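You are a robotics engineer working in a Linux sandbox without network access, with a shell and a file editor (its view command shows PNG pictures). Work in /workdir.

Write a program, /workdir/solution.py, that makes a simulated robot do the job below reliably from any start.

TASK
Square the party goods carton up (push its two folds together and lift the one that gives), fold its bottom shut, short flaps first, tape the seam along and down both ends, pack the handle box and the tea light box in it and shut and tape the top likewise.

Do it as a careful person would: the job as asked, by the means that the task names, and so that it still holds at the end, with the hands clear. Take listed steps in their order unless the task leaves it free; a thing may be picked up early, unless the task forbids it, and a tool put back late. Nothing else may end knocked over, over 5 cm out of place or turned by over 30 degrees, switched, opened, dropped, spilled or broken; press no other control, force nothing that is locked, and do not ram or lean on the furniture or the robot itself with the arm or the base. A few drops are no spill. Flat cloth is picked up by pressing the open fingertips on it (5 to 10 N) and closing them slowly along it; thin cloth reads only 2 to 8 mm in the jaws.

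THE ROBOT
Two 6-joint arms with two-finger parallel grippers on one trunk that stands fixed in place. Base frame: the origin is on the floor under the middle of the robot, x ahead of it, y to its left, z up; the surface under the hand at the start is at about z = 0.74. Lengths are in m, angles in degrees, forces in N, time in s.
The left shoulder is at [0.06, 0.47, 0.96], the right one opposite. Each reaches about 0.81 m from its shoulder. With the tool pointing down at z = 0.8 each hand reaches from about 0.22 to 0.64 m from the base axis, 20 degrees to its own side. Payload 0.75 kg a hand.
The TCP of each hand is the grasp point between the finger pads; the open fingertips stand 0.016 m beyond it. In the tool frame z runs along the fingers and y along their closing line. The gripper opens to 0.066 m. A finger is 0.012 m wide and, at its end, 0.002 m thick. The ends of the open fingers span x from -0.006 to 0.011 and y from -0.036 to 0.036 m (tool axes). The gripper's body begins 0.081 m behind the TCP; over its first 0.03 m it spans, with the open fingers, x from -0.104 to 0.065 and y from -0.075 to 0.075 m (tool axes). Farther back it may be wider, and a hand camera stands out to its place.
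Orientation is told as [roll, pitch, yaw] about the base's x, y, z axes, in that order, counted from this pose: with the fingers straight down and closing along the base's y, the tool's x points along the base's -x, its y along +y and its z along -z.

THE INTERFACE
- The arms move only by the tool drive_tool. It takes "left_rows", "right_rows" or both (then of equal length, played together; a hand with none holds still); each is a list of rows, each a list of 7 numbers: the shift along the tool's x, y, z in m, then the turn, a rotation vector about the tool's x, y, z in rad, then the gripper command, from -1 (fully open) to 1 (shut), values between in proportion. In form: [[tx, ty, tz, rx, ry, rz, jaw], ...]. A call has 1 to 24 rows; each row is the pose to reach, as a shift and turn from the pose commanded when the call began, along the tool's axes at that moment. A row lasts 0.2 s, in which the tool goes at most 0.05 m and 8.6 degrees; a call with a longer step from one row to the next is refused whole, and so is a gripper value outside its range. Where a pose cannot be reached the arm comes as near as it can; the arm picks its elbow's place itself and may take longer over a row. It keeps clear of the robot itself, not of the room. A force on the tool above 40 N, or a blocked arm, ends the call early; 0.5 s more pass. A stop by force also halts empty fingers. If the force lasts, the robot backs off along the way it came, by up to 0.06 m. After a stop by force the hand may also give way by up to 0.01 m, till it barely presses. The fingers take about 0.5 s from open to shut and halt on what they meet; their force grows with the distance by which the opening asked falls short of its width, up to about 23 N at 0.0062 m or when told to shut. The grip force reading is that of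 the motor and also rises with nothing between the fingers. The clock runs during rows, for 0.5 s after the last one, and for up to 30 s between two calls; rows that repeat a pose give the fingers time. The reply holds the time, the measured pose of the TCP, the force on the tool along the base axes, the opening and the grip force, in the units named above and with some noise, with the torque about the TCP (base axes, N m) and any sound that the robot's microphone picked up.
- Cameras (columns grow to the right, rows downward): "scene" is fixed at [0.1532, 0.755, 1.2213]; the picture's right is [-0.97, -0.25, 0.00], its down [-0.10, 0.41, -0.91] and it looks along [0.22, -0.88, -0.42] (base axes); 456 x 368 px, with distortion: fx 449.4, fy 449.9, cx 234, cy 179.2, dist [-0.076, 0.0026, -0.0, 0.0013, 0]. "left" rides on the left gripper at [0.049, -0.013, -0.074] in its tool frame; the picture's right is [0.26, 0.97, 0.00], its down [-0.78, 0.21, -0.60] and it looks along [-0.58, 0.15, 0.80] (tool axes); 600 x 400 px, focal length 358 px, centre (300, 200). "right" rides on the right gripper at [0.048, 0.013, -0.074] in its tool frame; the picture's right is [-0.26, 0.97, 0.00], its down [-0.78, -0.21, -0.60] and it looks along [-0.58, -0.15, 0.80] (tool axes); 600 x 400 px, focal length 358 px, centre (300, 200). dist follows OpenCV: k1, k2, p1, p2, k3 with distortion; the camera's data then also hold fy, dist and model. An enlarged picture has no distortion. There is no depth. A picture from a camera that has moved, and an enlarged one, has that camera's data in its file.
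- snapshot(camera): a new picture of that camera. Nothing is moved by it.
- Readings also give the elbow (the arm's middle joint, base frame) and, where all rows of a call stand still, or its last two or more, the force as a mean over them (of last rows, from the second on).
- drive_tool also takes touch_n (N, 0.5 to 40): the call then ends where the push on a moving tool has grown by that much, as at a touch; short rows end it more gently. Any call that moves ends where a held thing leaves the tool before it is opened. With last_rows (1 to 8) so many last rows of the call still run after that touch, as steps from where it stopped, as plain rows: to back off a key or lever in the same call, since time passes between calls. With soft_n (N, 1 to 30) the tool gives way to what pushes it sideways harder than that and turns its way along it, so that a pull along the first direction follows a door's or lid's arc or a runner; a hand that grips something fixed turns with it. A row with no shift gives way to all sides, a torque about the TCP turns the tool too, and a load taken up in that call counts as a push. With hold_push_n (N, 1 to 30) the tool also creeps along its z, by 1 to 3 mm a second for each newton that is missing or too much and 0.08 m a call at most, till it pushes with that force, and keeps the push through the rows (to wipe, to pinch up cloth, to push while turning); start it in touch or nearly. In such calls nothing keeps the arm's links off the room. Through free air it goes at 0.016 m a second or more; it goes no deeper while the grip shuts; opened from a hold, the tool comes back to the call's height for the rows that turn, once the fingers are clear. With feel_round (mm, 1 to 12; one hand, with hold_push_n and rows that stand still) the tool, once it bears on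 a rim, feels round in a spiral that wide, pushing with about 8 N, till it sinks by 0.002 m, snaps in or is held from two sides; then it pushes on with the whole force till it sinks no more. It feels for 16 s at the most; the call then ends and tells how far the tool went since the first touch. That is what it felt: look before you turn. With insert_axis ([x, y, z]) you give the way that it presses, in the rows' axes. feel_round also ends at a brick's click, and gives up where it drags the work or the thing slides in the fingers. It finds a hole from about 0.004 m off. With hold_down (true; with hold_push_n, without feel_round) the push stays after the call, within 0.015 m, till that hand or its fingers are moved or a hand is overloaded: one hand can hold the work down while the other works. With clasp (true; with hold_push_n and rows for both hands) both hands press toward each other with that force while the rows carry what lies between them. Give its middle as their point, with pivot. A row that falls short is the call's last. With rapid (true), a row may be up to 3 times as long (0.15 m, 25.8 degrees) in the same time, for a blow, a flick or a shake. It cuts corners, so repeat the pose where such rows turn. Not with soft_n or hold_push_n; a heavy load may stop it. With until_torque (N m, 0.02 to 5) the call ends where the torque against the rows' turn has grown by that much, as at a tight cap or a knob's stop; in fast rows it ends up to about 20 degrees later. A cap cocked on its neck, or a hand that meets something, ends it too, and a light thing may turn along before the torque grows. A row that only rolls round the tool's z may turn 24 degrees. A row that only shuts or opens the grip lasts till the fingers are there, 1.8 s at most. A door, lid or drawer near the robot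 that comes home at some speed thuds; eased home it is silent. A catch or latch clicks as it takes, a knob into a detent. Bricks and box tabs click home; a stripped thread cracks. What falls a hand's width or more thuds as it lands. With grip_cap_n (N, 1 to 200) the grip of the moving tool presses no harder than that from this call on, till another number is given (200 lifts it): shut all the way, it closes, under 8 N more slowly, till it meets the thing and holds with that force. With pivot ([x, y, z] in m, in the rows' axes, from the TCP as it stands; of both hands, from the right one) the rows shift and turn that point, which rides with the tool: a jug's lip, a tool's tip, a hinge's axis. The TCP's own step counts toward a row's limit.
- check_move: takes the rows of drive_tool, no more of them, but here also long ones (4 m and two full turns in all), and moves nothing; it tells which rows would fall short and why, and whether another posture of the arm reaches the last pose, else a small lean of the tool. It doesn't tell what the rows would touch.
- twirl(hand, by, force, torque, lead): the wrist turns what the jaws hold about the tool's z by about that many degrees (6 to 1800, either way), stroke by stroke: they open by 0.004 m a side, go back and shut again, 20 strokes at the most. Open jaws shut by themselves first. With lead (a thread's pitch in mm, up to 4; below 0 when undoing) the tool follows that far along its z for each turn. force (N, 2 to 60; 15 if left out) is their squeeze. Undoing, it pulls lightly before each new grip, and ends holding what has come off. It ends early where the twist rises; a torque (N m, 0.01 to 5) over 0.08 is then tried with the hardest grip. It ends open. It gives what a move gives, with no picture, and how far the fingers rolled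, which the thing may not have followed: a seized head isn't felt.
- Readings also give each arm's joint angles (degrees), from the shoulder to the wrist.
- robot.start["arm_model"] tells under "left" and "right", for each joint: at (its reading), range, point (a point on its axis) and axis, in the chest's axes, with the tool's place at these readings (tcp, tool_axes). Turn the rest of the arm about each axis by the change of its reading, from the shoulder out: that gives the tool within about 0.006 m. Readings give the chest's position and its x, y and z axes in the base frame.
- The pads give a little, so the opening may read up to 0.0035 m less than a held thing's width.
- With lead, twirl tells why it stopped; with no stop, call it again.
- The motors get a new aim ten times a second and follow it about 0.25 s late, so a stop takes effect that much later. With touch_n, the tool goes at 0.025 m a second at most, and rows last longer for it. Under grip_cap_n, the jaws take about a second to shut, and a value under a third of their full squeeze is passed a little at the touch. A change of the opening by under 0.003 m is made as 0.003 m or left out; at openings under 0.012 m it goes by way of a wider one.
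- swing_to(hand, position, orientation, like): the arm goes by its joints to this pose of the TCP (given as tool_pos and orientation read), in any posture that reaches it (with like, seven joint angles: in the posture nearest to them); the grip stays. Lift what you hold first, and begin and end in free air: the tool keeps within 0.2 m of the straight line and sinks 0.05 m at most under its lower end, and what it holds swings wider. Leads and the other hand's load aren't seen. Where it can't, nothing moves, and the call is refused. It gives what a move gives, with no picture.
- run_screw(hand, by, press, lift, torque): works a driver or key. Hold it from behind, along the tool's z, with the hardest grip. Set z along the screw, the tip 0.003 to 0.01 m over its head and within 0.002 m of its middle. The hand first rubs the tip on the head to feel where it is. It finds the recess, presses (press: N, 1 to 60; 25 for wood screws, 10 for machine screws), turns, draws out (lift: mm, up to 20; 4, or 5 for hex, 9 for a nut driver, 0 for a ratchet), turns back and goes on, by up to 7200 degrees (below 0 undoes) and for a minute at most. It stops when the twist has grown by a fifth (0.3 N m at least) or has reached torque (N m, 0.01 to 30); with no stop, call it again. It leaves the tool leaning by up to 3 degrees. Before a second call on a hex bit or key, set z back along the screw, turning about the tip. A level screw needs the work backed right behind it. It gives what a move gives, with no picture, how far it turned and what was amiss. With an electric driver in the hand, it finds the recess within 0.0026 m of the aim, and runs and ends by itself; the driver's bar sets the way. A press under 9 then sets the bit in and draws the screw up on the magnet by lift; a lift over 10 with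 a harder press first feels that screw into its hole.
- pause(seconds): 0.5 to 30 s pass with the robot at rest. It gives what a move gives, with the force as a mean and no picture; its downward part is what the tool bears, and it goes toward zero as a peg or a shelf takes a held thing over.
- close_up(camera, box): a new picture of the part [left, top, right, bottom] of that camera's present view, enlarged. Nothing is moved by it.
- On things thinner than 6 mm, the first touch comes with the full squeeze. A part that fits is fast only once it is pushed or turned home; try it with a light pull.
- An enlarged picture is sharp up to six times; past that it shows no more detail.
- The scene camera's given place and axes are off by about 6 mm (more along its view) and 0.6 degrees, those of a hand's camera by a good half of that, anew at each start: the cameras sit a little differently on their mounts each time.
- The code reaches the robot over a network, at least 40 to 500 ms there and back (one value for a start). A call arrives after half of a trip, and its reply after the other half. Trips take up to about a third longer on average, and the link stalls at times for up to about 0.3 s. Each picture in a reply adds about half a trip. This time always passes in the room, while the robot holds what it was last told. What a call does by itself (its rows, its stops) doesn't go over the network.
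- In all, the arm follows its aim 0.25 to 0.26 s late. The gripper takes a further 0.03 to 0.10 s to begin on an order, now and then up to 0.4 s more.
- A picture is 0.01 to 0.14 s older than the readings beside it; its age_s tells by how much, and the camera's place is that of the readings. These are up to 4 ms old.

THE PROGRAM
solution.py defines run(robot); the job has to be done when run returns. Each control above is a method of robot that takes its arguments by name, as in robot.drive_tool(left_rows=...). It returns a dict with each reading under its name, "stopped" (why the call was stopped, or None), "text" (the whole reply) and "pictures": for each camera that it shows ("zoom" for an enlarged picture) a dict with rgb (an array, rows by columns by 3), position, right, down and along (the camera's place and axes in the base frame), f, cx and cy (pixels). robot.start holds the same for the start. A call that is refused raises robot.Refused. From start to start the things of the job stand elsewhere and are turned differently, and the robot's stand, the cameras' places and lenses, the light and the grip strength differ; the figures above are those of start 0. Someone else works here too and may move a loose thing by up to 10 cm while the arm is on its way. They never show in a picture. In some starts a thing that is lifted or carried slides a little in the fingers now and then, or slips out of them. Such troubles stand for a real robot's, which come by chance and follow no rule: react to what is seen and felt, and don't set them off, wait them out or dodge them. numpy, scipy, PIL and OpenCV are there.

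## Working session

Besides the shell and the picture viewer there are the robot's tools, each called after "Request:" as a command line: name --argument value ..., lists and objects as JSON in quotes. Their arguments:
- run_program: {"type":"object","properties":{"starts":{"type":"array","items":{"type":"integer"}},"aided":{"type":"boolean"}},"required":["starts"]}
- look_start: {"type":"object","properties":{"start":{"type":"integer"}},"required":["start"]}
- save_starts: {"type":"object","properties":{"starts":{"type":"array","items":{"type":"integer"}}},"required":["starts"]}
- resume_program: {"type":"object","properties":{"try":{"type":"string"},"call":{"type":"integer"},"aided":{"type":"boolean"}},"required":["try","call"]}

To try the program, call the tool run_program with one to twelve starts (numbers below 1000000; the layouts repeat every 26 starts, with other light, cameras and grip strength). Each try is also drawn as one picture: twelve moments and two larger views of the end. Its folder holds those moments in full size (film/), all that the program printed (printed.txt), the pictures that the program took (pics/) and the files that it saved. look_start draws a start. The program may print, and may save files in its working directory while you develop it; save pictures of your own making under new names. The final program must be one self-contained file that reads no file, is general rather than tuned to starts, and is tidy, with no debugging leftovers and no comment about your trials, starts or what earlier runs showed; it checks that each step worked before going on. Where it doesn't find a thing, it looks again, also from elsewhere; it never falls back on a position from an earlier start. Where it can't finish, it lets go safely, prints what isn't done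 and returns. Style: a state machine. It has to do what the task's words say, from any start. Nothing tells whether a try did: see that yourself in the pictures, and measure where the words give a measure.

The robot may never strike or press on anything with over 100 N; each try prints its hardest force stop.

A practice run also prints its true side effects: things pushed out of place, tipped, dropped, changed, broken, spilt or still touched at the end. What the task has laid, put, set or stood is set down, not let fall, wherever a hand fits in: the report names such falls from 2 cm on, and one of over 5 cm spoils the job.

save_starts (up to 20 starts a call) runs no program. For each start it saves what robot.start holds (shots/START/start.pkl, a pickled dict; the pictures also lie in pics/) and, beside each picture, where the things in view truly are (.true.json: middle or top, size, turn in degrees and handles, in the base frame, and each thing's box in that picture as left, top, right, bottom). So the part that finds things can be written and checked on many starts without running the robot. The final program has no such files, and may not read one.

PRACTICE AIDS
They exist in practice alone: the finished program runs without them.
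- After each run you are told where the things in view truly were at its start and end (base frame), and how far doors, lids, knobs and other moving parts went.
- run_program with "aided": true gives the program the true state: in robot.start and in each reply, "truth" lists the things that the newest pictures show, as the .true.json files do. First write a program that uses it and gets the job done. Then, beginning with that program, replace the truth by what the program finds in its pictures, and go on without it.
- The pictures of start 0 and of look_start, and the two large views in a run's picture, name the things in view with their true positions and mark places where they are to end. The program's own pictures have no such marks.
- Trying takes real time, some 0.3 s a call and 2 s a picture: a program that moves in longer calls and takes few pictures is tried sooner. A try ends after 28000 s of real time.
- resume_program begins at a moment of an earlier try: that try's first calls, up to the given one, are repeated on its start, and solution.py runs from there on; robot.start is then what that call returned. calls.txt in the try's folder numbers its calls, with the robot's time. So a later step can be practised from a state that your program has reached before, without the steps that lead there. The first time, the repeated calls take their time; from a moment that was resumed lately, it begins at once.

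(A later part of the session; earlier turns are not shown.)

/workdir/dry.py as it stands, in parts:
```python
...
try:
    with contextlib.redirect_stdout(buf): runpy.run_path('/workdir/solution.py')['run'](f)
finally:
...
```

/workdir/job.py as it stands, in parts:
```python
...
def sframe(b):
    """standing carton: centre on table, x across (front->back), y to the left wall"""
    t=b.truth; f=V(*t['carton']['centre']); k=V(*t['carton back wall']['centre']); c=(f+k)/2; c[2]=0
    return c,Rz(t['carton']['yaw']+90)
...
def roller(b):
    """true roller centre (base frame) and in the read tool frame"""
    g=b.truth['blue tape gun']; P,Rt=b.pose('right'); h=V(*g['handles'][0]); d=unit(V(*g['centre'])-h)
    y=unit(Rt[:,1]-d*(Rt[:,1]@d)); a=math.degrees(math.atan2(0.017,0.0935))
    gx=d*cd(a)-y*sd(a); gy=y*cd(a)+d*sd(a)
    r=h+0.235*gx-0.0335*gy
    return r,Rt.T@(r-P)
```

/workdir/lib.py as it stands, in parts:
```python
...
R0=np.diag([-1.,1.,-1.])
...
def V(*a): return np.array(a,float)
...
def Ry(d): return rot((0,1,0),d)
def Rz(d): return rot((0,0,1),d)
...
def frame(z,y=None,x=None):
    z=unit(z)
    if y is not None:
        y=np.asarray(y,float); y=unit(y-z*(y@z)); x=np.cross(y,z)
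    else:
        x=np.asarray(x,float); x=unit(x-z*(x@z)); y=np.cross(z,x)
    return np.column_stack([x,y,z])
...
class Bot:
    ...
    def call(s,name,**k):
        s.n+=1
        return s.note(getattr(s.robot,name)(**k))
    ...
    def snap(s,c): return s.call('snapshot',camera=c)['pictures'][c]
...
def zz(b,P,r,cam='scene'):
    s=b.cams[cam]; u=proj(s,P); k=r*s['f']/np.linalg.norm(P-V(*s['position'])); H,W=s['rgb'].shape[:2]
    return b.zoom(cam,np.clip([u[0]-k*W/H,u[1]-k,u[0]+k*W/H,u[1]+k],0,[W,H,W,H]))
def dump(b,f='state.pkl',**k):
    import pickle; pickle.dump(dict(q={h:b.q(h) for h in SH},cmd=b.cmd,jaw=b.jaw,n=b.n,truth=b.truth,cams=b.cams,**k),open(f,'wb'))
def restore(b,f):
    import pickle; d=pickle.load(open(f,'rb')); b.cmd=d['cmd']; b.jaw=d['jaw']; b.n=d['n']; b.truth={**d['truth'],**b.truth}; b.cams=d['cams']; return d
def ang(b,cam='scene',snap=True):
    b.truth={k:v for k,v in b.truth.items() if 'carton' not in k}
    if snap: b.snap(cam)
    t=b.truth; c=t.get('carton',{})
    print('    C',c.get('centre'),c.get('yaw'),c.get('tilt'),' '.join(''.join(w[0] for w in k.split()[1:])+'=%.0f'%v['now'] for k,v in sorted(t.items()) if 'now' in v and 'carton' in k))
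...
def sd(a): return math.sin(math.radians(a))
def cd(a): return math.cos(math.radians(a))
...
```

```bash
cd /workdir; cat >> job.py <<'EOF'
class Gun:
    """roller centre commanded in the carton frame; s = drawing direction (+1: toward the left wall)"""
    def __init__(g,b,fr,s,ro):
        g.b=b; g.c,g.Rc=fr; g.s=s; g.set(ro); g.e=V(0,0,0)
    def set(g,ro):
        g.ro=ro; g.piv=Ry(math.degrees(math.atan2(ro[0],ro[2])))
    def pose(g,P,phi):
        Rg=g.Rc@frame((0,-g.s*sd(phi),-cd(phi)),y=(0,-g.s,0) if abs(phi)<80 else (0,0,1)); R=Rg@g.piv.T
        return (g.c+g.Rc@(V(*P)+g.e)-R@g.ro,R)
    def go(g,L,**k): g.last=L[-1]; return g.b.go(right=[g.pose(*a) for a in L],**k)
    def true(g): g.b.snap('right'); return g.Rc.T@(roller(g.b)[0]-g.c)
    def rep(g,tag,cam='scene'):
        r=g.b.r; t=g.true(); extra=[l for l in r['text'].splitlines() if 'sound' in l.lower()]
        print('[%d]'%g.b.n,tag,'roller',np.round(t*1e3).astype(int),'F',np.round(g.Rc.T@V(*r['right_wrist_force'])).astype(int),(r['stopped'] or '')[:50],extra,end='')
        old=dict(g.b.truth); ang(g.b,cam); g.b.truth={**old,**g.b.truth}
        for k,v in g.b.truth.items():
            if 'tape' in k and 'gun' not in k: print('     ',v)
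        return t
EOF
cat > solution.py <<'EOF'
import sys; sys.path.insert(0,'/workdir')
from job import *
def run(robot):
    b=Bot(robot,False); restore(b,'/workdir/runs/035_start7/state.pkl')
    b.call('pause',seconds=0.5)
    b.go(left=(b.cmd['left'][0]+V(0,0,-0.022),None),step=0.01,hold=1); rep(b,'press',['left'])
    c,Rc=sframe(b); zt=0.9465
    G=Gun(b,(c,Rc),1,V(0.0354,-0.0239,0.2447))
    b.go(right=(V(0.33,-0.45,1.15),Rz(70)@R0),astep=6)
    G.go([((0,-0.19,0.92),-15)],astep=6,hold=2); t=G.rep('near'); G.e=V(0,-0.19,0.92)-t
    G.go([((0,-0.15,0.9),-15)],step=0.01,hold=2); t=G.rep('near'); G.e+=(V(0,-0.15,0.9)-t)*V(1,0,1)
    zz(b,c+Rc@V(0,-0.12,zt),0.15)
    dump(b,e=G.e)
EOF
python3 dry.py runs/035_start7 2>&1 | tail -3
```

```text
dry: margin {'left': 28.696286447372515, 'right': 19.691622138586666} {'left': array([ 43.,  41.,  62.,  43.,  74., -92.]), 'right': array([103.,   6.,  54.,  -5., 103., -46.])}
```

Request:
resume_program --try "035_start7" --call 156 --aided true

```text
start 7: the program ran to its end; ended at 242 s after 11 calls; force stops 0; side effects: parcel back bottom is still touched; parcel front bottom is still touched; tape gun is still touched; picture: runs/036_start7/film.png
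truly, at the start (base frame, m): party goods carton middle [0.387, -0.025, 0.742], turned -90.0 degrees; handle box middle [0.359, 0.245, 0.759], turned -70.0 degrees; party goods carton inside top [0.332, -0.025, 0.828], turned -90.0 degrees; tea light box middle [0.573, 0.256, 0.758], turned 177.0 degrees; party goods carton left bottom flap middle [0.287, 0.011, 0.749], turned to 0.0 degrees (shut 90.0, open 0.0); party goods carton front bottom flap middle [0.283, -0.025, 0.742], turned to 0.0 degrees (shut 90.0, open 0.0); party goods carton back bottom flap middle [0.282, -0.194, 0.752], turned to 0.0 degrees (shut 90.0, open 0.0); party goods carton left wall middle [0.387, 0.01, 0.749], turned to 2.0 degrees (shut 90.0, open 0.0); party goods carton back wall middle [0.386, -0.195, 0.752], turned to 178.0 degrees (shut 90.0, open 0.0); party goods carton left top flap middle [0.487, 0.009, 0.749], turned to 0.0 degrees (shut 90.0, open 0.0); party goods carton front top flap middle [0.491, -0.026, 0.742], turned to 0.0 degrees (shut 90.0, open 0.0); party goods carton back top flap middle [0.49, -0.196, 0.752], turned to 0.0 degrees (shut 90.0, open 0.0)
truly, at the end (base frame, m): party goods carton middle [0.253, -0.03, 0.886], turned -124.0 degrees; handle box middle [0.368, 0.254, 0.767], turned -93.0 degrees; party goods carton inside top [0.324, -0.079, 0.941], turned -124.0 degrees; tea light box middle [0.573, 0.256, 0.758], turned 177.0 degrees; party goods carton left bottom flap middle [0.368, -0.014, 0.943], turned to 90.0 degrees (shut 90.0, open 0.0); party goods carton left wall middle [0.393, 0.021, 0.886], turned to 89.4 degrees (shut 90.0, open 0.0); party goods carton back bottom flap middle [0.36, -0.105, 0.948], turned to 88.1 degrees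 (shut 90.0, open 0.0); party goods carton front bottom flap middle [0.288, -0.054, 0.947], turned to 90.3 degrees (shut 90.0, open 0.0); blue tape gun middle [0.191, -0.271, 1.025], turned 57.0 degrees; party goods carton back wall middle [0.395, -0.129, 0.886], turned to 90.6 degrees (shut 90.0, open 0.0); party goods carton right bottom flap middle [0.28, -0.145, 0.943], turned to 90.0 degrees (shut 90.0, open 0.0); party goods carton front top flap middle [0.256, -0.033, 0.783], turned to 5.8 degrees (shut 90.0, open 0.0); party goods carton right wall middle [0.256, -0.18, 0.886], turned to 89.4 degrees (shut 90.0, open 0.0); party goods carton right top flap middle [0.256, -0.18, 0.786], turned to 0.0 degrees (shut 90.0, open 0.0); carton leaflet middle [0.753, -0.084, 0.873], turned -92.0 degrees
truly, parts that move: party goods carton left bottom flap turns from 90 (shut) to 0 (open) degrees: 0 at the start, 0 to 90 on the way, 90 at the end; party goods carton front bottom flap turns from 90 (shut) to 0 (open) degrees: 0 at the start, 0 to 90.3 on the way, 90.3 at the end; party goods carton back bottom flap turns from 90 (shut) to 0 (open) degrees: 0 at the start, 0 to 88.1 on the way, 88.1 at the end; party goods carton left wall turns from 90 (shut) to 0 (open) degrees: 2 at the start, 2 to 89.5 on the way, 89.4 at the end; party goods carton back wall turns from 90 (shut) to 0 (open) degrees: 178 at the start, 90.5 to 178 on the way, 90.6 at the end; party goods carton left top flap turns from 90 (shut) to 0 (open) degrees: 0 at the start, 0 to 0 on the way, 0 at the end; party goods carton front top flap turns from 90 (shut) to 0 (open) degrees: 0 at the start, 0 to 6.3 on the way, 5.8 at the end; party goods carton back top flap turns from 90 (shut) to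 0 (open) degrees: 0 at the start, -0.5 to 0.6 on the way, 0.1 at the end
[158] press  l[373 -21 948] F[ 4 -4 13]     C [0.253, -0.03, 0.886] -124.0 90 bbf=85 fbf=89 ftf=6 lbf=90 lw=90 rbf=90
[162] near roller [  -7 -198  917] F [ 1  2 -2]  []    C [0.253, -0.03, 0.886] -124.0 90 bbf=88 fbf=90 ftf=6 lbf=90 lw=89 rbf=90 rtf=0 rw=89
[165] near roller [  -3 -153  898] F [ 0 -5 -7]  []    C [0.253, -0.03, 0.886] -124.0 90 bbf=88 fbf=90 ftf=6 lbf=90 lw=89 rbf=90 rw=89
```

```bash
cd /workdir; ls; cat lib.py; cat job.py; cat solution.py; tail -5 runs/036_start7/calls.txt
```

```text
__pycache__
dev.py
dry.py
job.py
lay.py
lib.py
mont.py
pics
runs
shots
solution.py
start0
view
import numpy as np, math
from scipy.spatial.transform import Rotation as Rot
np.set_printoptions(precision=4, suppress=True, linewidth=170)
R0=np.diag([-1.,1.,-1.])
SH={'left':np.array([0.06,0.47,0.96]),'right':np.array([0.06,-0.47,0.96])}
SG={'left':-1.,'right':1.}
LO=np.array([-175,-104,2,-175,-105,-175.]);HI=np.array([175,70,178,175,126,175.])
def V(*a): return np.array(a,float)
def unit(v): v=np.asarray(v,float); return v/np.linalg.norm(v)
def rot(axis,deg): return Rot.from_rotvec(unit(axis)*math.radians(deg)).as_matrix()
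def Rx(d): return rot((1,0,0),d)
def Ry(d): return rot((0,1,0),d)
def Rz(d): return rot((0,0,1),d)
def rv(R): return Rot.from_matrix(R).as_rotvec()
def rpy2R(o): return Rot.from_euler('xyz',o,degrees=True).as_matrix()@R0
def R2rpy(R): return Rot.from_matrix(R@R0).as_euler('xyz',degrees=True)
def frame(z,y=None,x=None):
    z=unit(z)
    if y is not None:
        y=np.asarray(y,float); y=unit(y-z*(y@z)); x=np.cross(y,z)
    else:
        x=np.asarray(x,float); x=unit(x-z*(x@z)); y=np.cross(z,x)
    return np.column_stack([x,y,z])
L1=math.hypot(0.3,0.06);A1=math.degrees(math.atan2(0.06,0.3));L2=0.3;L3=0.1997
RT=np.array([[0,0,1.],[0,1,0],[-1,0,0]])
def fk(h,q):
    s=SG[h]
    Ra=Rz(s*q[0]); e=SH[h]+Ra@Ry(q[1]+A1)@V(0,0,L1)
    Rb=Ra@Ry(q[1]+q[2]-90); w=e+Rb@V(L2,0,0)
    Rc=Rb@Rx(s*q[3])@Ry(q[4])@Rx(s*q[5])
    return w+Rc@V(L3,0,0),Rc@RT,e,w
def ik(h,p,R):
    s=SG[h]; w=p-R[:,2]*L3-SH[h]
    r=math.hypot(w[0],w[1]); d=np.linalg.norm(w)
    if d>L1+L2-1e-4 or d<0.05: return []
    q0=s*math.degrees(math.atan2(w[1],w[0]))
    a=math.degrees(math.acos((L1*L1+d*d-L2*L2)/(2*L1*d)))
    b=math.degrees(math.acos((L1*L1+L2*L2-d*d)/(2*L1*L2)))
    q1=math.degrees(math.atan2(r,w[2]))-a-A1; q2=180-b+A1
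    M=(Rz(s*q0)@Ry(q1+q2-90)).T@R@RT.T
    out=[]
    for sg in (1,-1):
        q4=sg*math.degrees(math.acos(np.clip(M[0,0],-1,1)))
        q3=math.degrees(math.atan2(sg*M[1,0],-sg*M[2,0])); q5=math.degrees(math.atan2(sg*M[0,1],sg*M[0,2]))
        out.append(V(q0,q1,q2,s*q3,q4,s*q5))
    return out
def near_ik(h,p,R,q):
    S=ik(h,p,R)
    if not S: return None
    S=[a+360*np.round((q-a)/360) for a in S]
    return min(S,key=lambda a:np.abs(a-q).sum())
def margin(q): return float(min((q-LO).min(),(HI-q).min()))
def q6(j): return V(j[0],j[1],j[3],j[4],j[5],j[6])
def q7(q): return [float(a) for a in (q[0],q[1],0,q[2],q[3],q[4],q[5])]
def jaw(w): return float(np.clip(1-2*w/0.066,-1,1))
class Bot:
    def __init__(s,robot,verbose=True):
        s.robot=robot; s.r=robot.start; s.v=verbose; s.n=0
        s.cmd={h:s.pose(h) for h in SH}
        s.jaw={h:(-1. if s.r[h+'_width']>0.06 else 1.) for h in SH}
        s.truth={}; s.cams={}; s.note(s.r)
    def note(s,r):
        if 'left_tool_pos' in r: s.r=r
        for t in r.get('truth') or []: s.truth[t['name'].replace('party goods ','')]=t
        s.cams.update(r.get('pictures') or {})
        return r
    def call(s,name,**k):
        s.n+=1
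        return s.note(getattr(s.robot,name)(**k))
    def pose(s,h): return V(*s.r[h+'_tool_pos']),rpy2R(s.r[h+'_orientation'])
    def q(s,h): return q6(s.r[h+'_joint angles'])
    def F(s,h): return V(*s.r[h+'_wrist_force'])
    def show(s,hs,tag=''):
        for h in hs:
            p,R=s.pose(h); pc,Rc=s.cmd[h]
            f=lambda v,k=1,d=0: '('+' '.join(('%.'+str(d)+'f')%(x*k) for x in v)+')'
            print(f"[{s.n}]{tag} {h[0]} p{f(p,1e3)} dp{f(p-pc,1e3)} F{f(s.F(h))} T{f(s.r[h+'_ft_torque'],1,1)} w{s.r[h+'_width']*1e3:.1f} q{f(s.q(h))}",(s.r.get('stopped') or '')[:75])
    def go(s,left=None,right=None,step=0.04,astep=7.,hold=0,tag='',**kw):
        """left/right: (p,R[,jaw]) or a list of them; None entries keep."""
        W={h:(w if isinstance(w,list) else [w]) for h,w in (('left',left),('right',right)) if w is not None}
        n=max(len(w) for w in W.values())
        cur={h:(s.cmd[h][0],s.cmd[h][1],s.jaw[h]) for h in W}; P={h:[] for h in W}
        for i in range(n):
            tg={};m=1
            for h,w in W.items():
                t=tuple(w[min(i,len(w)-1)])+(None,None)
                tg[h]=tuple(cur[h][k] if t[k] is None else t[k] for k in range(3))
                m=max(m,math.ceil(np.linalg.norm(tg[h][0]-cur[h][0])/step-1e-6),math.ceil(np.degrees(np.linalg.norm(rv(cur[h][1].T@tg[h][1])))/astep-1e-6))
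            for h in W:
                a,b=cur[h],tg[h]; d=rv(a[1].T@b[1])
                for k in range(1,m+1): P[h].append((a[0]+(b[0]-a[0])*k/m,a[1]@Rot.from_rotvec(d*k/m).as_matrix(),b[2]))
                cur[h]=b
        for h in W: P[h]+= [P[h][-1]]*hold
        N=len(next(iter(P.values())))
        for h in W:
            q=s.q(h)
            for k,(p,R,j) in enumerate(P[h]):
                q2=near_ik(h,p,R,q)
                if q2 is None or margin(q2)<0: raise RuntimeError(f'unreachable {tag} {h} row {k} p={p} z={R[:,2]} q={q2}')
                if k and np.abs(q2-q).max()>40: print('   WARN jump',tag,h,k,q,q2)
                q=q2
        for i in range(0,N,24):
            a={}
            for h in W:
                p0,Rc=s.cmd[h]
                a[h+'_rows']=[[*map(float,Rc.T@(p-p0)),*map(float,rv(Rc.T@R)),float(j)] for p,R,j in P[h][i:i+24]]
            r=s.call('drive_tool',**a,**kw)
            for h in W:
                p,R,j=P[h][min(i+24,N)-1]; s.cmd[h]=(p,R); s.jaw[h]=j
            for h in W:
                qc=near_ik(h,*s.cmd[h],s.q(h))
                if not r['stopped']: open('log.txt','a').write(' '.join(map(str,[s.n,int(h=='right'),*qc,*s.q(h),*s.F(h),*r[h+'_ft_torque'],*s.cmd[h][0],*s.pose(h)[0]]))+'\n')
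            if r['stopped']:
                if s.v: s.show(W,tag+' STOP')
                for h in W: s.cmd[h]=s.pose(h)
                return r
        if s.v: s.show(W,tag)
        return r
    def swing(s,h,p,R,like=None,tag='swing'):
        k={} if like is None else {'like':q7(like)}
        r=s.call('swing_to',hand=h,position=[float(a) for a in p],orientation=[float(a) for a in R2rpy(R)],**k)
        s.cmd[h]=(np.array(p,float),R)
        if s.v: s.show([h],tag)
        return r
    def snap(s,c): return s.call('snapshot',camera=c)['pictures'][c]
    def zoom(s,c,box): return s.call('close_up',camera=c,box=[int(b) for b in box])['pictures']['zoom']
def ray(c,u,v):
    x=(u-c['cx'])/c['f']; y=(v-c['cy'])/c.get('fy',c['f'])
    if c.get('dist') is not None:
        k1,k2,p1,p2,k3=c['dist']; x0,y0=x,y
        for _ in range(8):
            r2=x*x+y*y; d=1+k1*r2+k2*r2*r2+k3*r2**3
            x,y=(x0-2*p1*x*y-p2*(r2+2*x*x))/d,(y0-p1*(r2+2*y*y)-2*p2*x*y)/d
    return np.multiply.outer(x,V(*c['right']))+np.multiply.outer(y,V(*c['down']))+V(*c['along'])
def onz(c,u,v,z):
    d=ray(c,u,v); o=V(*c['position']); return o+d*((z-o[2])/d[...,2])[...,None]
def proj(c,P):
    P=np.asarray(P,float)-V(*c['position']); z=P@V(*c['along']); x=P@V(*c['right'])/z; y=P@V(*c['down'])/z
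    if c.get('dist') is not None:
        k1,k2,p1,p2,k3=c['dist']; r2=x*x+y*y; d=1+k1*r2+k2*r2*r2+k3*r2**3
        x,y=x*d+2*p1*x*y+p2*(r2+2*x*x),y*d+p1*(r2+2*y*y)+2*p2*x*y
    return np.stack([c['cx']+c['f']*x,c['cy']+c.get('fy',c['f'])*y],-1)

def zz(b,P,r,cam='scene'):
    s=b.cams[cam]; u=proj(s,P); k=r*s['f']/np.linalg.norm(P-V(*s['position'])); H,W=s['rgb'].shape[:2]
    return b.zoom(cam,np.clip([u[0]-k*W/H,u[1]-k,u[0]+k*W/H,u[1]+k],0,[W,H,W,H]))
def dump(b,f='state.pkl',**k):
    import pickle; pickle.dump(dict(q={h:b.q(h) for h in SH},cmd=b.cmd,jaw=b.jaw,n=b.n,truth=b.truth,cams=b.cams,**k),open(f,'wb'))
def restore(b,f):
    import pickle; d=pickle.load(open(f,'rb')); b.cmd=d['cmd']; b.jaw=d['jaw']; b.n=d['n']; b.truth={**d['truth'],**b.truth}; b.cams=d['cams']; return d
def ang(b,cam='scene',snap=True):
    b.truth={k:v for k,v in b.truth.items() if 'carton' not in k}
    if snap: b.snap(cam)
    t=b.truth; c=t.get('carton',{})
    print('    C',c.get('centre'),c.get('yaw'),c.get('tilt'),' '.join(''.join(w[0] for w in k.split()[1:])+'=%.0f'%v['now'] for k,v in sorted(t.items()) if 'now' in v and 'carton' in k))
def at(P,R,off,j=None): return (np.asarray(P,float)-R@np.asarray(off,float),R,j)
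def sd(a): return math.sin(math.radians(a))
def cd(a): return math.cos(math.radians(a))
TIP=V(0.003,0,0.016)
def cframe(b):
    t=b.truth['carton']; c=V(*t['centre']); c[2]=0; return c,Rz(t['yaw']+90)
def rep(b,tag,hs=('left','right'),cam='scene',fr=None):
    c,Rc=fr or (V(0,0,0),np.eye(3)); s=''
    for h in hs:
        p,R=b.pose(h); s+=' %s%s F%s'%(h[0],np.round(Rc.T@(p+R@TIP-c)*1e3).astype(int),np.round(Rc.T@b.F(h)).astype(int))
    s+=' '+(b.r['stopped'] or '')[:40]
    if b.r.get('sound'): s+=' SOUND '+str(b.r['sound'])
    print('[%d]'%b.n,tag,s,end='' if cam else '\n')
    if cam:
        old=dict(b.truth); ang(b,cam); b.truth={**old,**b.truth}
def jac(h,q):
    p,R=fk(h,q)[:2]; J=np.zeros((6,6))
    for i in range(6):
        d=q.copy(); d[i]+=0.01; p2,R2=fk(h,d)[:2]; J[:3,i]=(p2-p)/math.radians(0.01); J[3:,i]=rv(R2@R.T)/math.radians(0.01)
    return J
from lib import *
class Tips:
    """two shut hands in a frame"""
    def __init__(s,b,fr,RT,j=1):
        s.b=b; s.c,s.Rc=fr; s.RT=RT; s.C={}; s.j=j
        for h in RT: s.C[h]=s.Rc.T@(b.cmd[h][0]+b.cmd[h][1]@TIP-s.c)
    def tip(s,h): p,R=s.b.pose(h); return s.Rc.T@(p+R@TIP-s.c)
    def mv(s,l=None,r=None,**k):
        a={}
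        for h,t in (('left',l),('right',r)):
            if t is None: continue
            L=t if isinstance(t,list) else [t]
            s.C[h]=V(*L[-1]); a[h]=[at(s.c+s.Rc@V(*x),s.Rc@s.RT[h],TIP,s.j) for x in L]
        return s.b.go(**a,**k)
    def rep(s,tag,cam='scene'): rep(s.b,tag,list(s.RT),cam,(s.c,s.Rc))
def wall(b): return b.truth['carton left wall']['now']
def crack(b):
    yl=0.12; yr=-0.29
    T=Tips(b,cframe(b),{'left':Rx(-30)@R0,'right':Rx(28)@R0})
    T.mv((0,yl+.02,.85),(0,yr-.02,.85))
    T.mv((0,yl+.02,.755),(0,yr-.02,.755),step=0.02)
    T.mv((0,yl+.02,.734),(0,yr-.02,.736),step=0.005,hold=2); T.rep('down',None)
    z0={h:T.tip(h)[2] for h in SH}; C=T.C
    for dl,dr in ((0.001,0.0075),(0.001,0.0055),(0.001,0.0095),(0.001,0.0075)):
        T.c,T.Rc=cframe(b)
        G={'left':V(0,yl+.008,z0['left']+dl),'right':V(0,yr-.008,z0['right']+dr)}
        T.mv(G['left']+V(0,0.01,0),G['right']-V(0,0.01,0),step=0.005,hold=1)
        T.mv(G['left'],G['right'],step=0.005,hold=1)
        for i in range(4):
            e={h:G[h]-T.tip(h) for h in SH}
            if max(abs(e[h][2]) for h in SH)<0.0005: break
            T.mv(C['left']+e['left']*V(1,0,1),C['right']+e['right']*V(1,0,1),hold=1)
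        T.rep('set',None)
        T.mv(C['left']-V(0.003,.018,0),C['right']+V(-0.003,.018,0),step=0.005,hold=1); T.rep('touch',None)
        T.mv(C['left']-V(0.008,.02,0),C['right']+V(-0.008,.02,0),step=0.005,hold=1); T.rep('sq',None)
        T.mv(None,C['right']+V(0,0,.025),step=0.005,hold=2); T.rep('lift')
        if wall(b)>5: return T
        T.mv(None,C['right']+V(0,0,-.022),step=0.005)
        T.mv(C['left']+V(0.01,.04,0),C['right']-V(-0.01,.04,0),step=0.01,hold=1); T.rep('off')
    raise RuntimeError('no crack')
def sframe(b):
    """standing carton: centre on table, x across (front->back), y to the left wall"""
    t=b.truth; f=V(*t['carton']['centre']); k=V(*t['carton back wall']['centre']); c=(f+k)/2; c[2]=0
    return c,Rz(t['carton']['yaw']+90)
def take_gun(b):
    g=b.truth['blue tape gun']; Rg=Rz(g['yaw']); p=V(*g['handles'][0]); R=Rg@R0
    b.go(right=(p+V(0,0,0.2),R,-1))
    b.go(right=(p+V(0,0,0.06),R),hold=1)
    e=p+V(0,0,0.06)-b.pose('right')[0]; e[2]=0
    b.go(right=(p+e+V(0,0,-0.005),R),hold=1,step=0.015)
    b.go(right=(None,None,1.),hold=6,grip_cap_n=13)
    def lift(a,t): return (p+Rg@V(0.247*(1-cd(a))-0.029*sd(a),0,0.247*sd(a)+0.029*(cd(a)-1)+0.008),Rg@Ry(-t)@R0)
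    b.go(right=[lift(a,a*35/55) for a in range(5,56,5)],step=0.015)
    b.go(right=(None,None,1.),hold=3,grip_cap_n=200)
    b.go(right=(b.cmd['right'][0]+V(0,0,0.1),Rg@R0),hold=2,step=0.02,astep=4)
def roller(b):
    """true roller centre (base frame) and in the read tool frame"""
    g=b.truth['blue tape gun']; P,Rt=b.pose('right'); h=V(*g['handles'][0]); d=unit(V(*g['centre'])-h)
    y=unit(Rt[:,1]-d*(Rt[:,1]@d)); a=math.degrees(math.atan2(0.017,0.0935))
    gx=d*cd(a)-y*sd(a); gy=y*cd(a)+d*sd(a)
    r=h+0.235*gx-0.0335*gy
    return r,Rt.T@(r-P)
class Gun:
    """roller centre commanded in the carton frame; s = drawing direction (+1: toward the left wall)"""
    def __init__(g,b,fr,s,ro):
        g.b=b; g.c,g.Rc=fr; g.s=s; g.set(ro); g.e=V(0,0,0)
    def set(g,ro):
        g.ro=ro; g.piv=Ry(math.degrees(math.atan2(ro[0],ro[2])))
    def pose(g,P,phi):
        Rg=g.Rc@frame((0,-g.s*sd(phi),-cd(phi)),y=(0,-g.s,0) if abs(phi)<80 else (0,0,1)); R=Rg@g.piv.T
        return (g.c+g.Rc@(V(*P)+g.e)-R@g.ro,R)
    def go(g,L,**k): g.last=L[-1]; return g.b.go(right=[g.pose(*a) for a in L],**k)
    def true(g): g.b.snap('right'); return g.Rc.T@(roller(g.b)[0]-g.c)
    def rep(g,tag,cam='scene'):
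        r=g.b.r; t=g.true(); extra=[l for l in r['text'].splitlines() if 'sound' in l.lower()]
        print('[%d]'%g.b.n,tag,'roller',np.round(t*1e3).astype(int),'F',np.round(g.Rc.T@V(*r['right_wrist_force'])).astype(int),(r['stopped'] or '')[:50],extra,end='')
        old=dict(g.b.truth); ang(g.b,cam); g.b.truth={**old,**g.b.truth}
        for k,v in g.b.truth.items():
            if 'tape' in k and 'gun' not in k: print('     ',v)
        return t
import sys; sys.path.insert(0,'/workdir')
from job import *
def run(robot):
    b=Bot(robot,False); restore(b,'/workdir/runs/035_start7/state.pkl')
    b.call('pause',seconds=0.5)
    b.go(left=(b.cmd['left'][0]+V(0,0,-0.022),None),step=0.01,hold=1); rep(b,'press',['left'])
    c,Rc=sframe(b); zt=0.9465
    G=Gun(b,(c,Rc),1,V(0.0354,-0.0239,0.2447))
    b.go(right=(V(0.33,-0.45,1.15),Rz(70)@R0),astep=6)
    G.go([((0,-0.19,0.92),-15)],astep=6,hold=2); t=G.rep('near'); G.e=V(0,-0.19,0.92)-t
    G.go([((0,-0.15,0.9),-15)],step=0.01,hold=2); t=G.rep('near'); G.e+=(V(0,-0.15,0.9)-t)*V(1,0,1)
    zz(b,c+Rc@V(0,-0.12,zt),0.15)
    dump(b,e=G.e)
163 239.4 s snapshot
164 241.6 s drive_tool
165 241.7 s snapshot
166 241.9 s snapshot
167 242.1 s close_up
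```

```bash
cd /workdir; ls runs/036_start7 runs/036_start7/pics | head -30; cat runs/036_start7/printed.txt; cat dry.py; cat mont.py; cat shots/7/pics/*scene*.true.json 2>/dev/null | head -c 3000
```

```text
runs/036_start7:
calls.txt
film
film.png
log.txt
pics
printed.txt
solution.py
state.pkl

runs/036_start7/pics:
194_right.json
194_right.png
198_scene.json
198_scene.png
201_right.json
201_right.png
202_scene.json
202_scene.png
204_right.json
204_right.png
205_scene.json
205_scene.png
206_zoom.json
206_zoom.png
[158] press  l[373 -21 948] F[ 4 -4 13]     C [0.253, -0.03, 0.886] -124.0 90 bbf=85 fbf=89 ftf=6 lbf=90 lw=90 rbf=90
[162] near roller [  -7 -198  917] F [ 1  2 -2]  []    C [0.253, -0.03, 0.886] -124.0 90 bbf=88 fbf=90 ftf=6 lbf=90 lw=89 rbf=90 rtf=0 rw=89
[165] near roller [  -3 -153  898] F [ 0 -5 -7]  []    C [0.253, -0.03, 0.886] -124.0 90 bbf=88 fbf=90 ftf=6 lbf=90 lw=89 rbf=90 rw=89
"""kinematic dry run: python3 dry.py runs/NNN (state.pkl) | shots/N"""
import sys,pickle,runpy,os
from lib import *
class Fake:
    class Refused(Exception): pass
    def __init__(s,src):
        if os.path.exists(src+'/state.pkl'):
            d=pickle.load(open(src+'/state.pkl','rb')); s.cmd=dict(d['cmd']); s.truth=list(d['truth'].values()); s.cams=d['cams']
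            s.q=d.get('q') or {h:min(ik(h,*s.cmd[h]),key=lambda q:abs(q[3])) for h in SH}
        else:
            import lay
            d=pickle.load(open(src+'/start.pkl','rb')); s.cmd={h:(V(*d[h+'_tool_pos']),rpy2R(d[h+'_orientation'])) for h in SH}
            s.q={h:q6(d[h+'_joint angles']) for h in SH}; s.truth=list(lay.things(src.split('/')[-1]).values()); s.cams=d['pictures']
        s.start=s.rep(); s.worst={h:999 for h in SH}
    def rep(s):
        r={'stopped':None,'text':'','truth':s.truth,'pictures':{**{k:s.cams['scene'] for k in ('left','right','zoom')},**s.cams},'time_s':0}
        for h in SH:
            r.update({h+'_tool_pos':list(s.cmd[h][0]),h+'_orientation':list(R2rpy(s.cmd[h][1])),h+'_wrist_force':[0,0,0],h+'_ft_torque':[0,0,0],h+'_width':0.02,h+'_joint angles':q7(s.q[h]),h+'_gripper_force':0})
        return r
    def drive_tool(s,**k):
        for h in SH:
            rows=k.get(h+'_rows')
            if not rows: continue
            p0,R0_=s.cmd[h]
            for r in rows:
                p=p0+R0_@V(*r[:3]); R=R0_@Rot.from_rotvec(r[3:6]).as_matrix(); s.q[h]=near_ik(h,p,R,s.q[h]); s.worst[h]=min(s.worst[h],margin(s.q[h]))
            s.cmd[h]=(p,R)
        return s.rep()
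    def swing_to(s,hand,position,orientation,like=None):
        s.cmd[hand]=(V(*position),rpy2R(orientation)); S=ik(hand,*s.cmd[hand]); q=q6(like) if like else s.q[hand]
        s.q[hand]=min([a for a in S if margin(a)>0],key=lambda a:np.abs(a-q).sum()); return s.rep()
    def __getattr__(s,n): return lambda **k: s.rep()
os.makedirs('/tmp/dry',exist_ok=True); f=Fake(os.path.abspath(sys.argv[1])); os.chdir('/tmp/dry')
import io,contextlib
buf=io.StringIO()
try:
    with contextlib.redirect_stdout(buf): runpy.run_path('/workdir/solution.py')['run'](f)
finally:
    L=buf.getvalue().splitlines(); print('\n'.join(l for l in L if 'WARN' in l or len(sys.argv)>2)); print('dry: margin',f.worst,{h:np.round(f.q[h]) for h in SH})
import sys
from PIL import Image, ImageDraw
# mont.py out cols scale files...
out,cols,sc=sys.argv[1],int(sys.argv[2]),float(sys.argv[3]); fs=sys.argv[4:]
ims=[Image.open(f).convert('RGB') for f in fs]
ims=[i.resize((int(i.width*sc),int(i.height*sc)),Image.LANCZOS) for i in ims]
w=max(i.width for i in ims);h=max(i.height for i in ims)
W=Image.new('RGB',(w*cols,h*((len(ims)+cols-1)//cols)))
for k,(i,f) in enumerate(zip(ims,fs)):
    ImageDraw.Draw(i).text((3,3),f.split('/')[-1][:-4],fill=(255,255,0)); W.paste(i,((k%cols)*w,(k//cols)*h))
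W.save('/workdir/view/'+out+'.png')
{"time_s": 0.0, "things": [{"name": "party goods carton", "centre": [0.387, -0.025, 0.742], "size": [0.24, 0.121, 0.004], "yaw": -90.0, "tilt": 0, "foot_top_z": [0.74, 0.743]}, {"name": "handle box", "centre": [0.359, 0.245, 0.759], "size": [0.15, 0.055, 0.038], "yaw": -70.0, "tilt": 0, "foot_top_z": [0.74, 0.778], "box": [147, 222, 197, 280]}, {"name": "party goods carton inside", "top": [0.332, -0.025, 0.828], "size": [0.228, 0.158], "yaw": -90.0}, {"name": "tea light box", "centre": [0.573, 0.256, 0.758], "size": [0.125, 0.045, 0.036], "yaw": 177.0, "tilt": 0, "foot_top_z": [0.74, 0.776], "box": [112, 172, 131, 206]}, {"name": "party goods carton left bottom flap", "centre": [0.287, 0.011, 0.749], "handles": [[0.252, -0.017, 0.75]], "moves": "turns", "axis": [-0.01, -1.0, 0.03], "pivot": [0.33, 0.01, 0.749], "now": 0.0, "shut_open": [90.0, 0.0], "box": [224, 197, 289, 254]}, {"name": "party goods carton front bottom flap", "centre": [0.283, -0.025, 0.742], "handles": [[0.249, 0.015, 0.742]], "moves": "turns", "axis": [0.01, 1.0, 0.0], "pivot": [0.326, -0.025, 0.742], "now": 0.0, "shut_open": [90.0, 0.0], "box": [226, 198, 310, 256]}, {"name": "party goods carton back bottom flap", "centre": [0.282, -0.194, 0.752], "handles": [[0.247, -0.233, 0.752]], "moves": "turns", "axis": [-0.01, -1.0, 0.0], "pivot": [0.325, -0.195, 0.752], "now": 0.0, "shut_open": [90.0, 0.0], "box": [275, 156, 357, 222]}, {"name": "party goods carton left wall", "centre": [0.387, 0.01, 0.749], "moves": "turns", "axis": [-1.0, 0.01, 0.0], "pivot": [0.387, -0.075, 0.75], "now": 2.0, "shut_open": [90.0, 0.0], "box": [202, 166, 272, 230]}, {"name": "party goods carton back wall", "centre": [0.386, -0.195, 0.752], "moves": "turns", "axis": [-1.0, 0.01, 0.0], "pivot":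 [0.386, -0.315, 0.75], "now": 178.0, "shut_open": [90.0, 0.0], "box": [249, 147, 340, 198]}, {"name": "party goods carton left top flap", "centre": [0.487, 0.009, 0.749], "handles": [[0.522, 0.009, 0.749]], "moves": "turns", "axis": [0.01, 1.0, -0.03], "pivot": [0.444, 0.01, 0.749], "now": 0.0, "shut_open": [90.0, 0.0], "box": [187, 145, 249, 197]}, {"name": "party goods carton front top flap", "centre": [0.491, -0.026, 0.742], "handles": [[0.526, -0.026, 0.742]], "moves": "turns", "axis": [-0.01, -1.0, 0.0], "pivot": [0.448, -0.025, 0.742], "now": 0.0, "shut_open": [90.0, 0.0], "box": [186, 144, 249, 196]}, {"name": "party goods carton back top flap", "centre": [0.49, -0.196, 0.752], "handles": [[0.525, -0.196, 0.752]], "moves": "turns", "axis": [0.01, 1.0, 0.0], "pivot": [0.447, -0.195, 0.752], "now": 0.0, "shut_open": [90.0, 0.0], "box": [234, 105, 301, 165]}]}
```

View /workdir/runs/036_start7/pics/206_zoom.png

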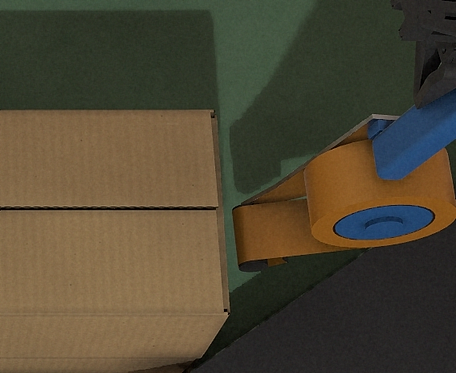

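View /workdir/runs/036_start7/pics/204_right.png

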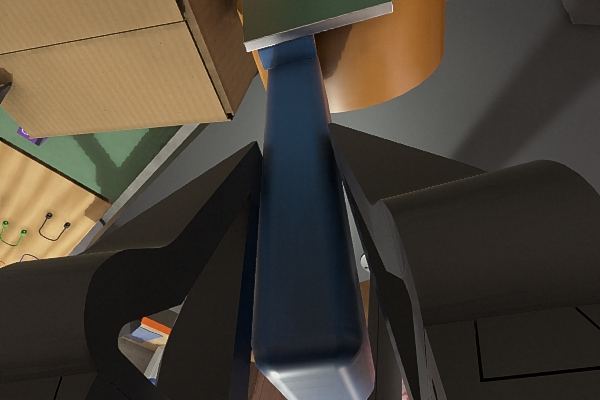

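```bash
cd /workdir; cat > solution.py <<'E'
import sys; sys.path.insert(0,'/workdir')
from job import *
def run(robot):
    b=Bot(robot,False); d=restore(b,'/workdir/runs/036_start7/state.pkl')
    b.call('pause',seconds=0.5)
    c,Rc=sframe(b); zt=0.9465
    G=Gun(b,(c,Rc),1,V(0.0354,-0.0239,0.2447)); G.e=d['e']
    yw=-0.1235-0.012
    for y in (yw,yw+0.008,yw+0.016):
        G.go([((0,y,0.9),-15)],step=0.005,hold=2); G.rep('press%.3f'%y); print(b.r['text'][:0],end='')
    zz(b,c+Rc@V(0,-0.12,zt),0.15)
    y=yw+0.016
    G.go([((0,y,0.925),-15)],step=0.005,hold=1); G.rep('up')
    G.go([((0,y,0.948),-10)],step=0.005,hold=1); G.rep('up')
    zz(b,c+Rc@V(0,-0.12,zt),0.15)
    G.go([((0,y+0.01,0.955),0),((0,y+0.025,0.955),5)],step=0.005,hold=1); G.rep('corner')
    G.go([((0,-0.06,0.953),10)],step=0.008,hold=1); G.rep('top')
    zz(b,c+Rc@V(0,-0.12,zt),0.15)
    dump(b,e=G.e)
E
python3 dry.py runs/036_start7
```

```text
dry: margin {'left': 999, 'right': 21.01398099895887} {'left': array([ 43.,  40.,  60.,  45.,  75., -92.]), 'right': array([ 47., -14.,  80.,  10., 105., -96.])}Traceback (most recent call last):
  File "/workdir/dry.py", line 37, in <module>
    with contextlib.redirect_stdout(buf): runpy.run_path('/workdir/solution.py')['run'](f)
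                                          ~~~~~~~~~~~~~~~~~~~~~~~~~~~~~~~~~~~~~~~~~~~~~^^^
  File "/workdir/solution.py", line 16, in run
    G.go([((0,y+0.01,0.955),0),((0,y+0.025,0.955),5)],step=0.005,hold=1); G.rep('corner')
    ~~~~^^^^^^^^^^^^^^^^^^^^^^^^^^^^^^^^^^^^^^^^^^^^^^^^^^^^^^^^^^^^^^^^
  File "/workdir/job.py", line 72, in go
    def go(g,L,**k): g.last=L[-1]; return g.b.go(right=[g.pose(*a) for a in L],**k)
                                          ~~~~~~^^^^^^^^^^^^^^^^^^^^^^^^^^^^^^^^^^^
  File "/workdir/lib.py", line 99, in go
    if q2 is None or margin(q2)<0: raise RuntimeError(f'unreachable {tag} {h} row {k} p={p} z={R[:,2]} q={q2}')
                                   ^^^^^^^^^^^^^^^^^^^^^^^^^^^^^^^^^^^^^^^^^^^^^^^^^^^^^^^^^^^^^^^^^^^^^^^^^^^^
RuntimeError: unreachable  right row 14 p=[ 0.2723 -0.1739  1.208 ] z=[-0.1428  0.0443 -0.9888] q=[ 50.0279  12.8368  43.5136   9.8895 126.5857 -90.0919]
```

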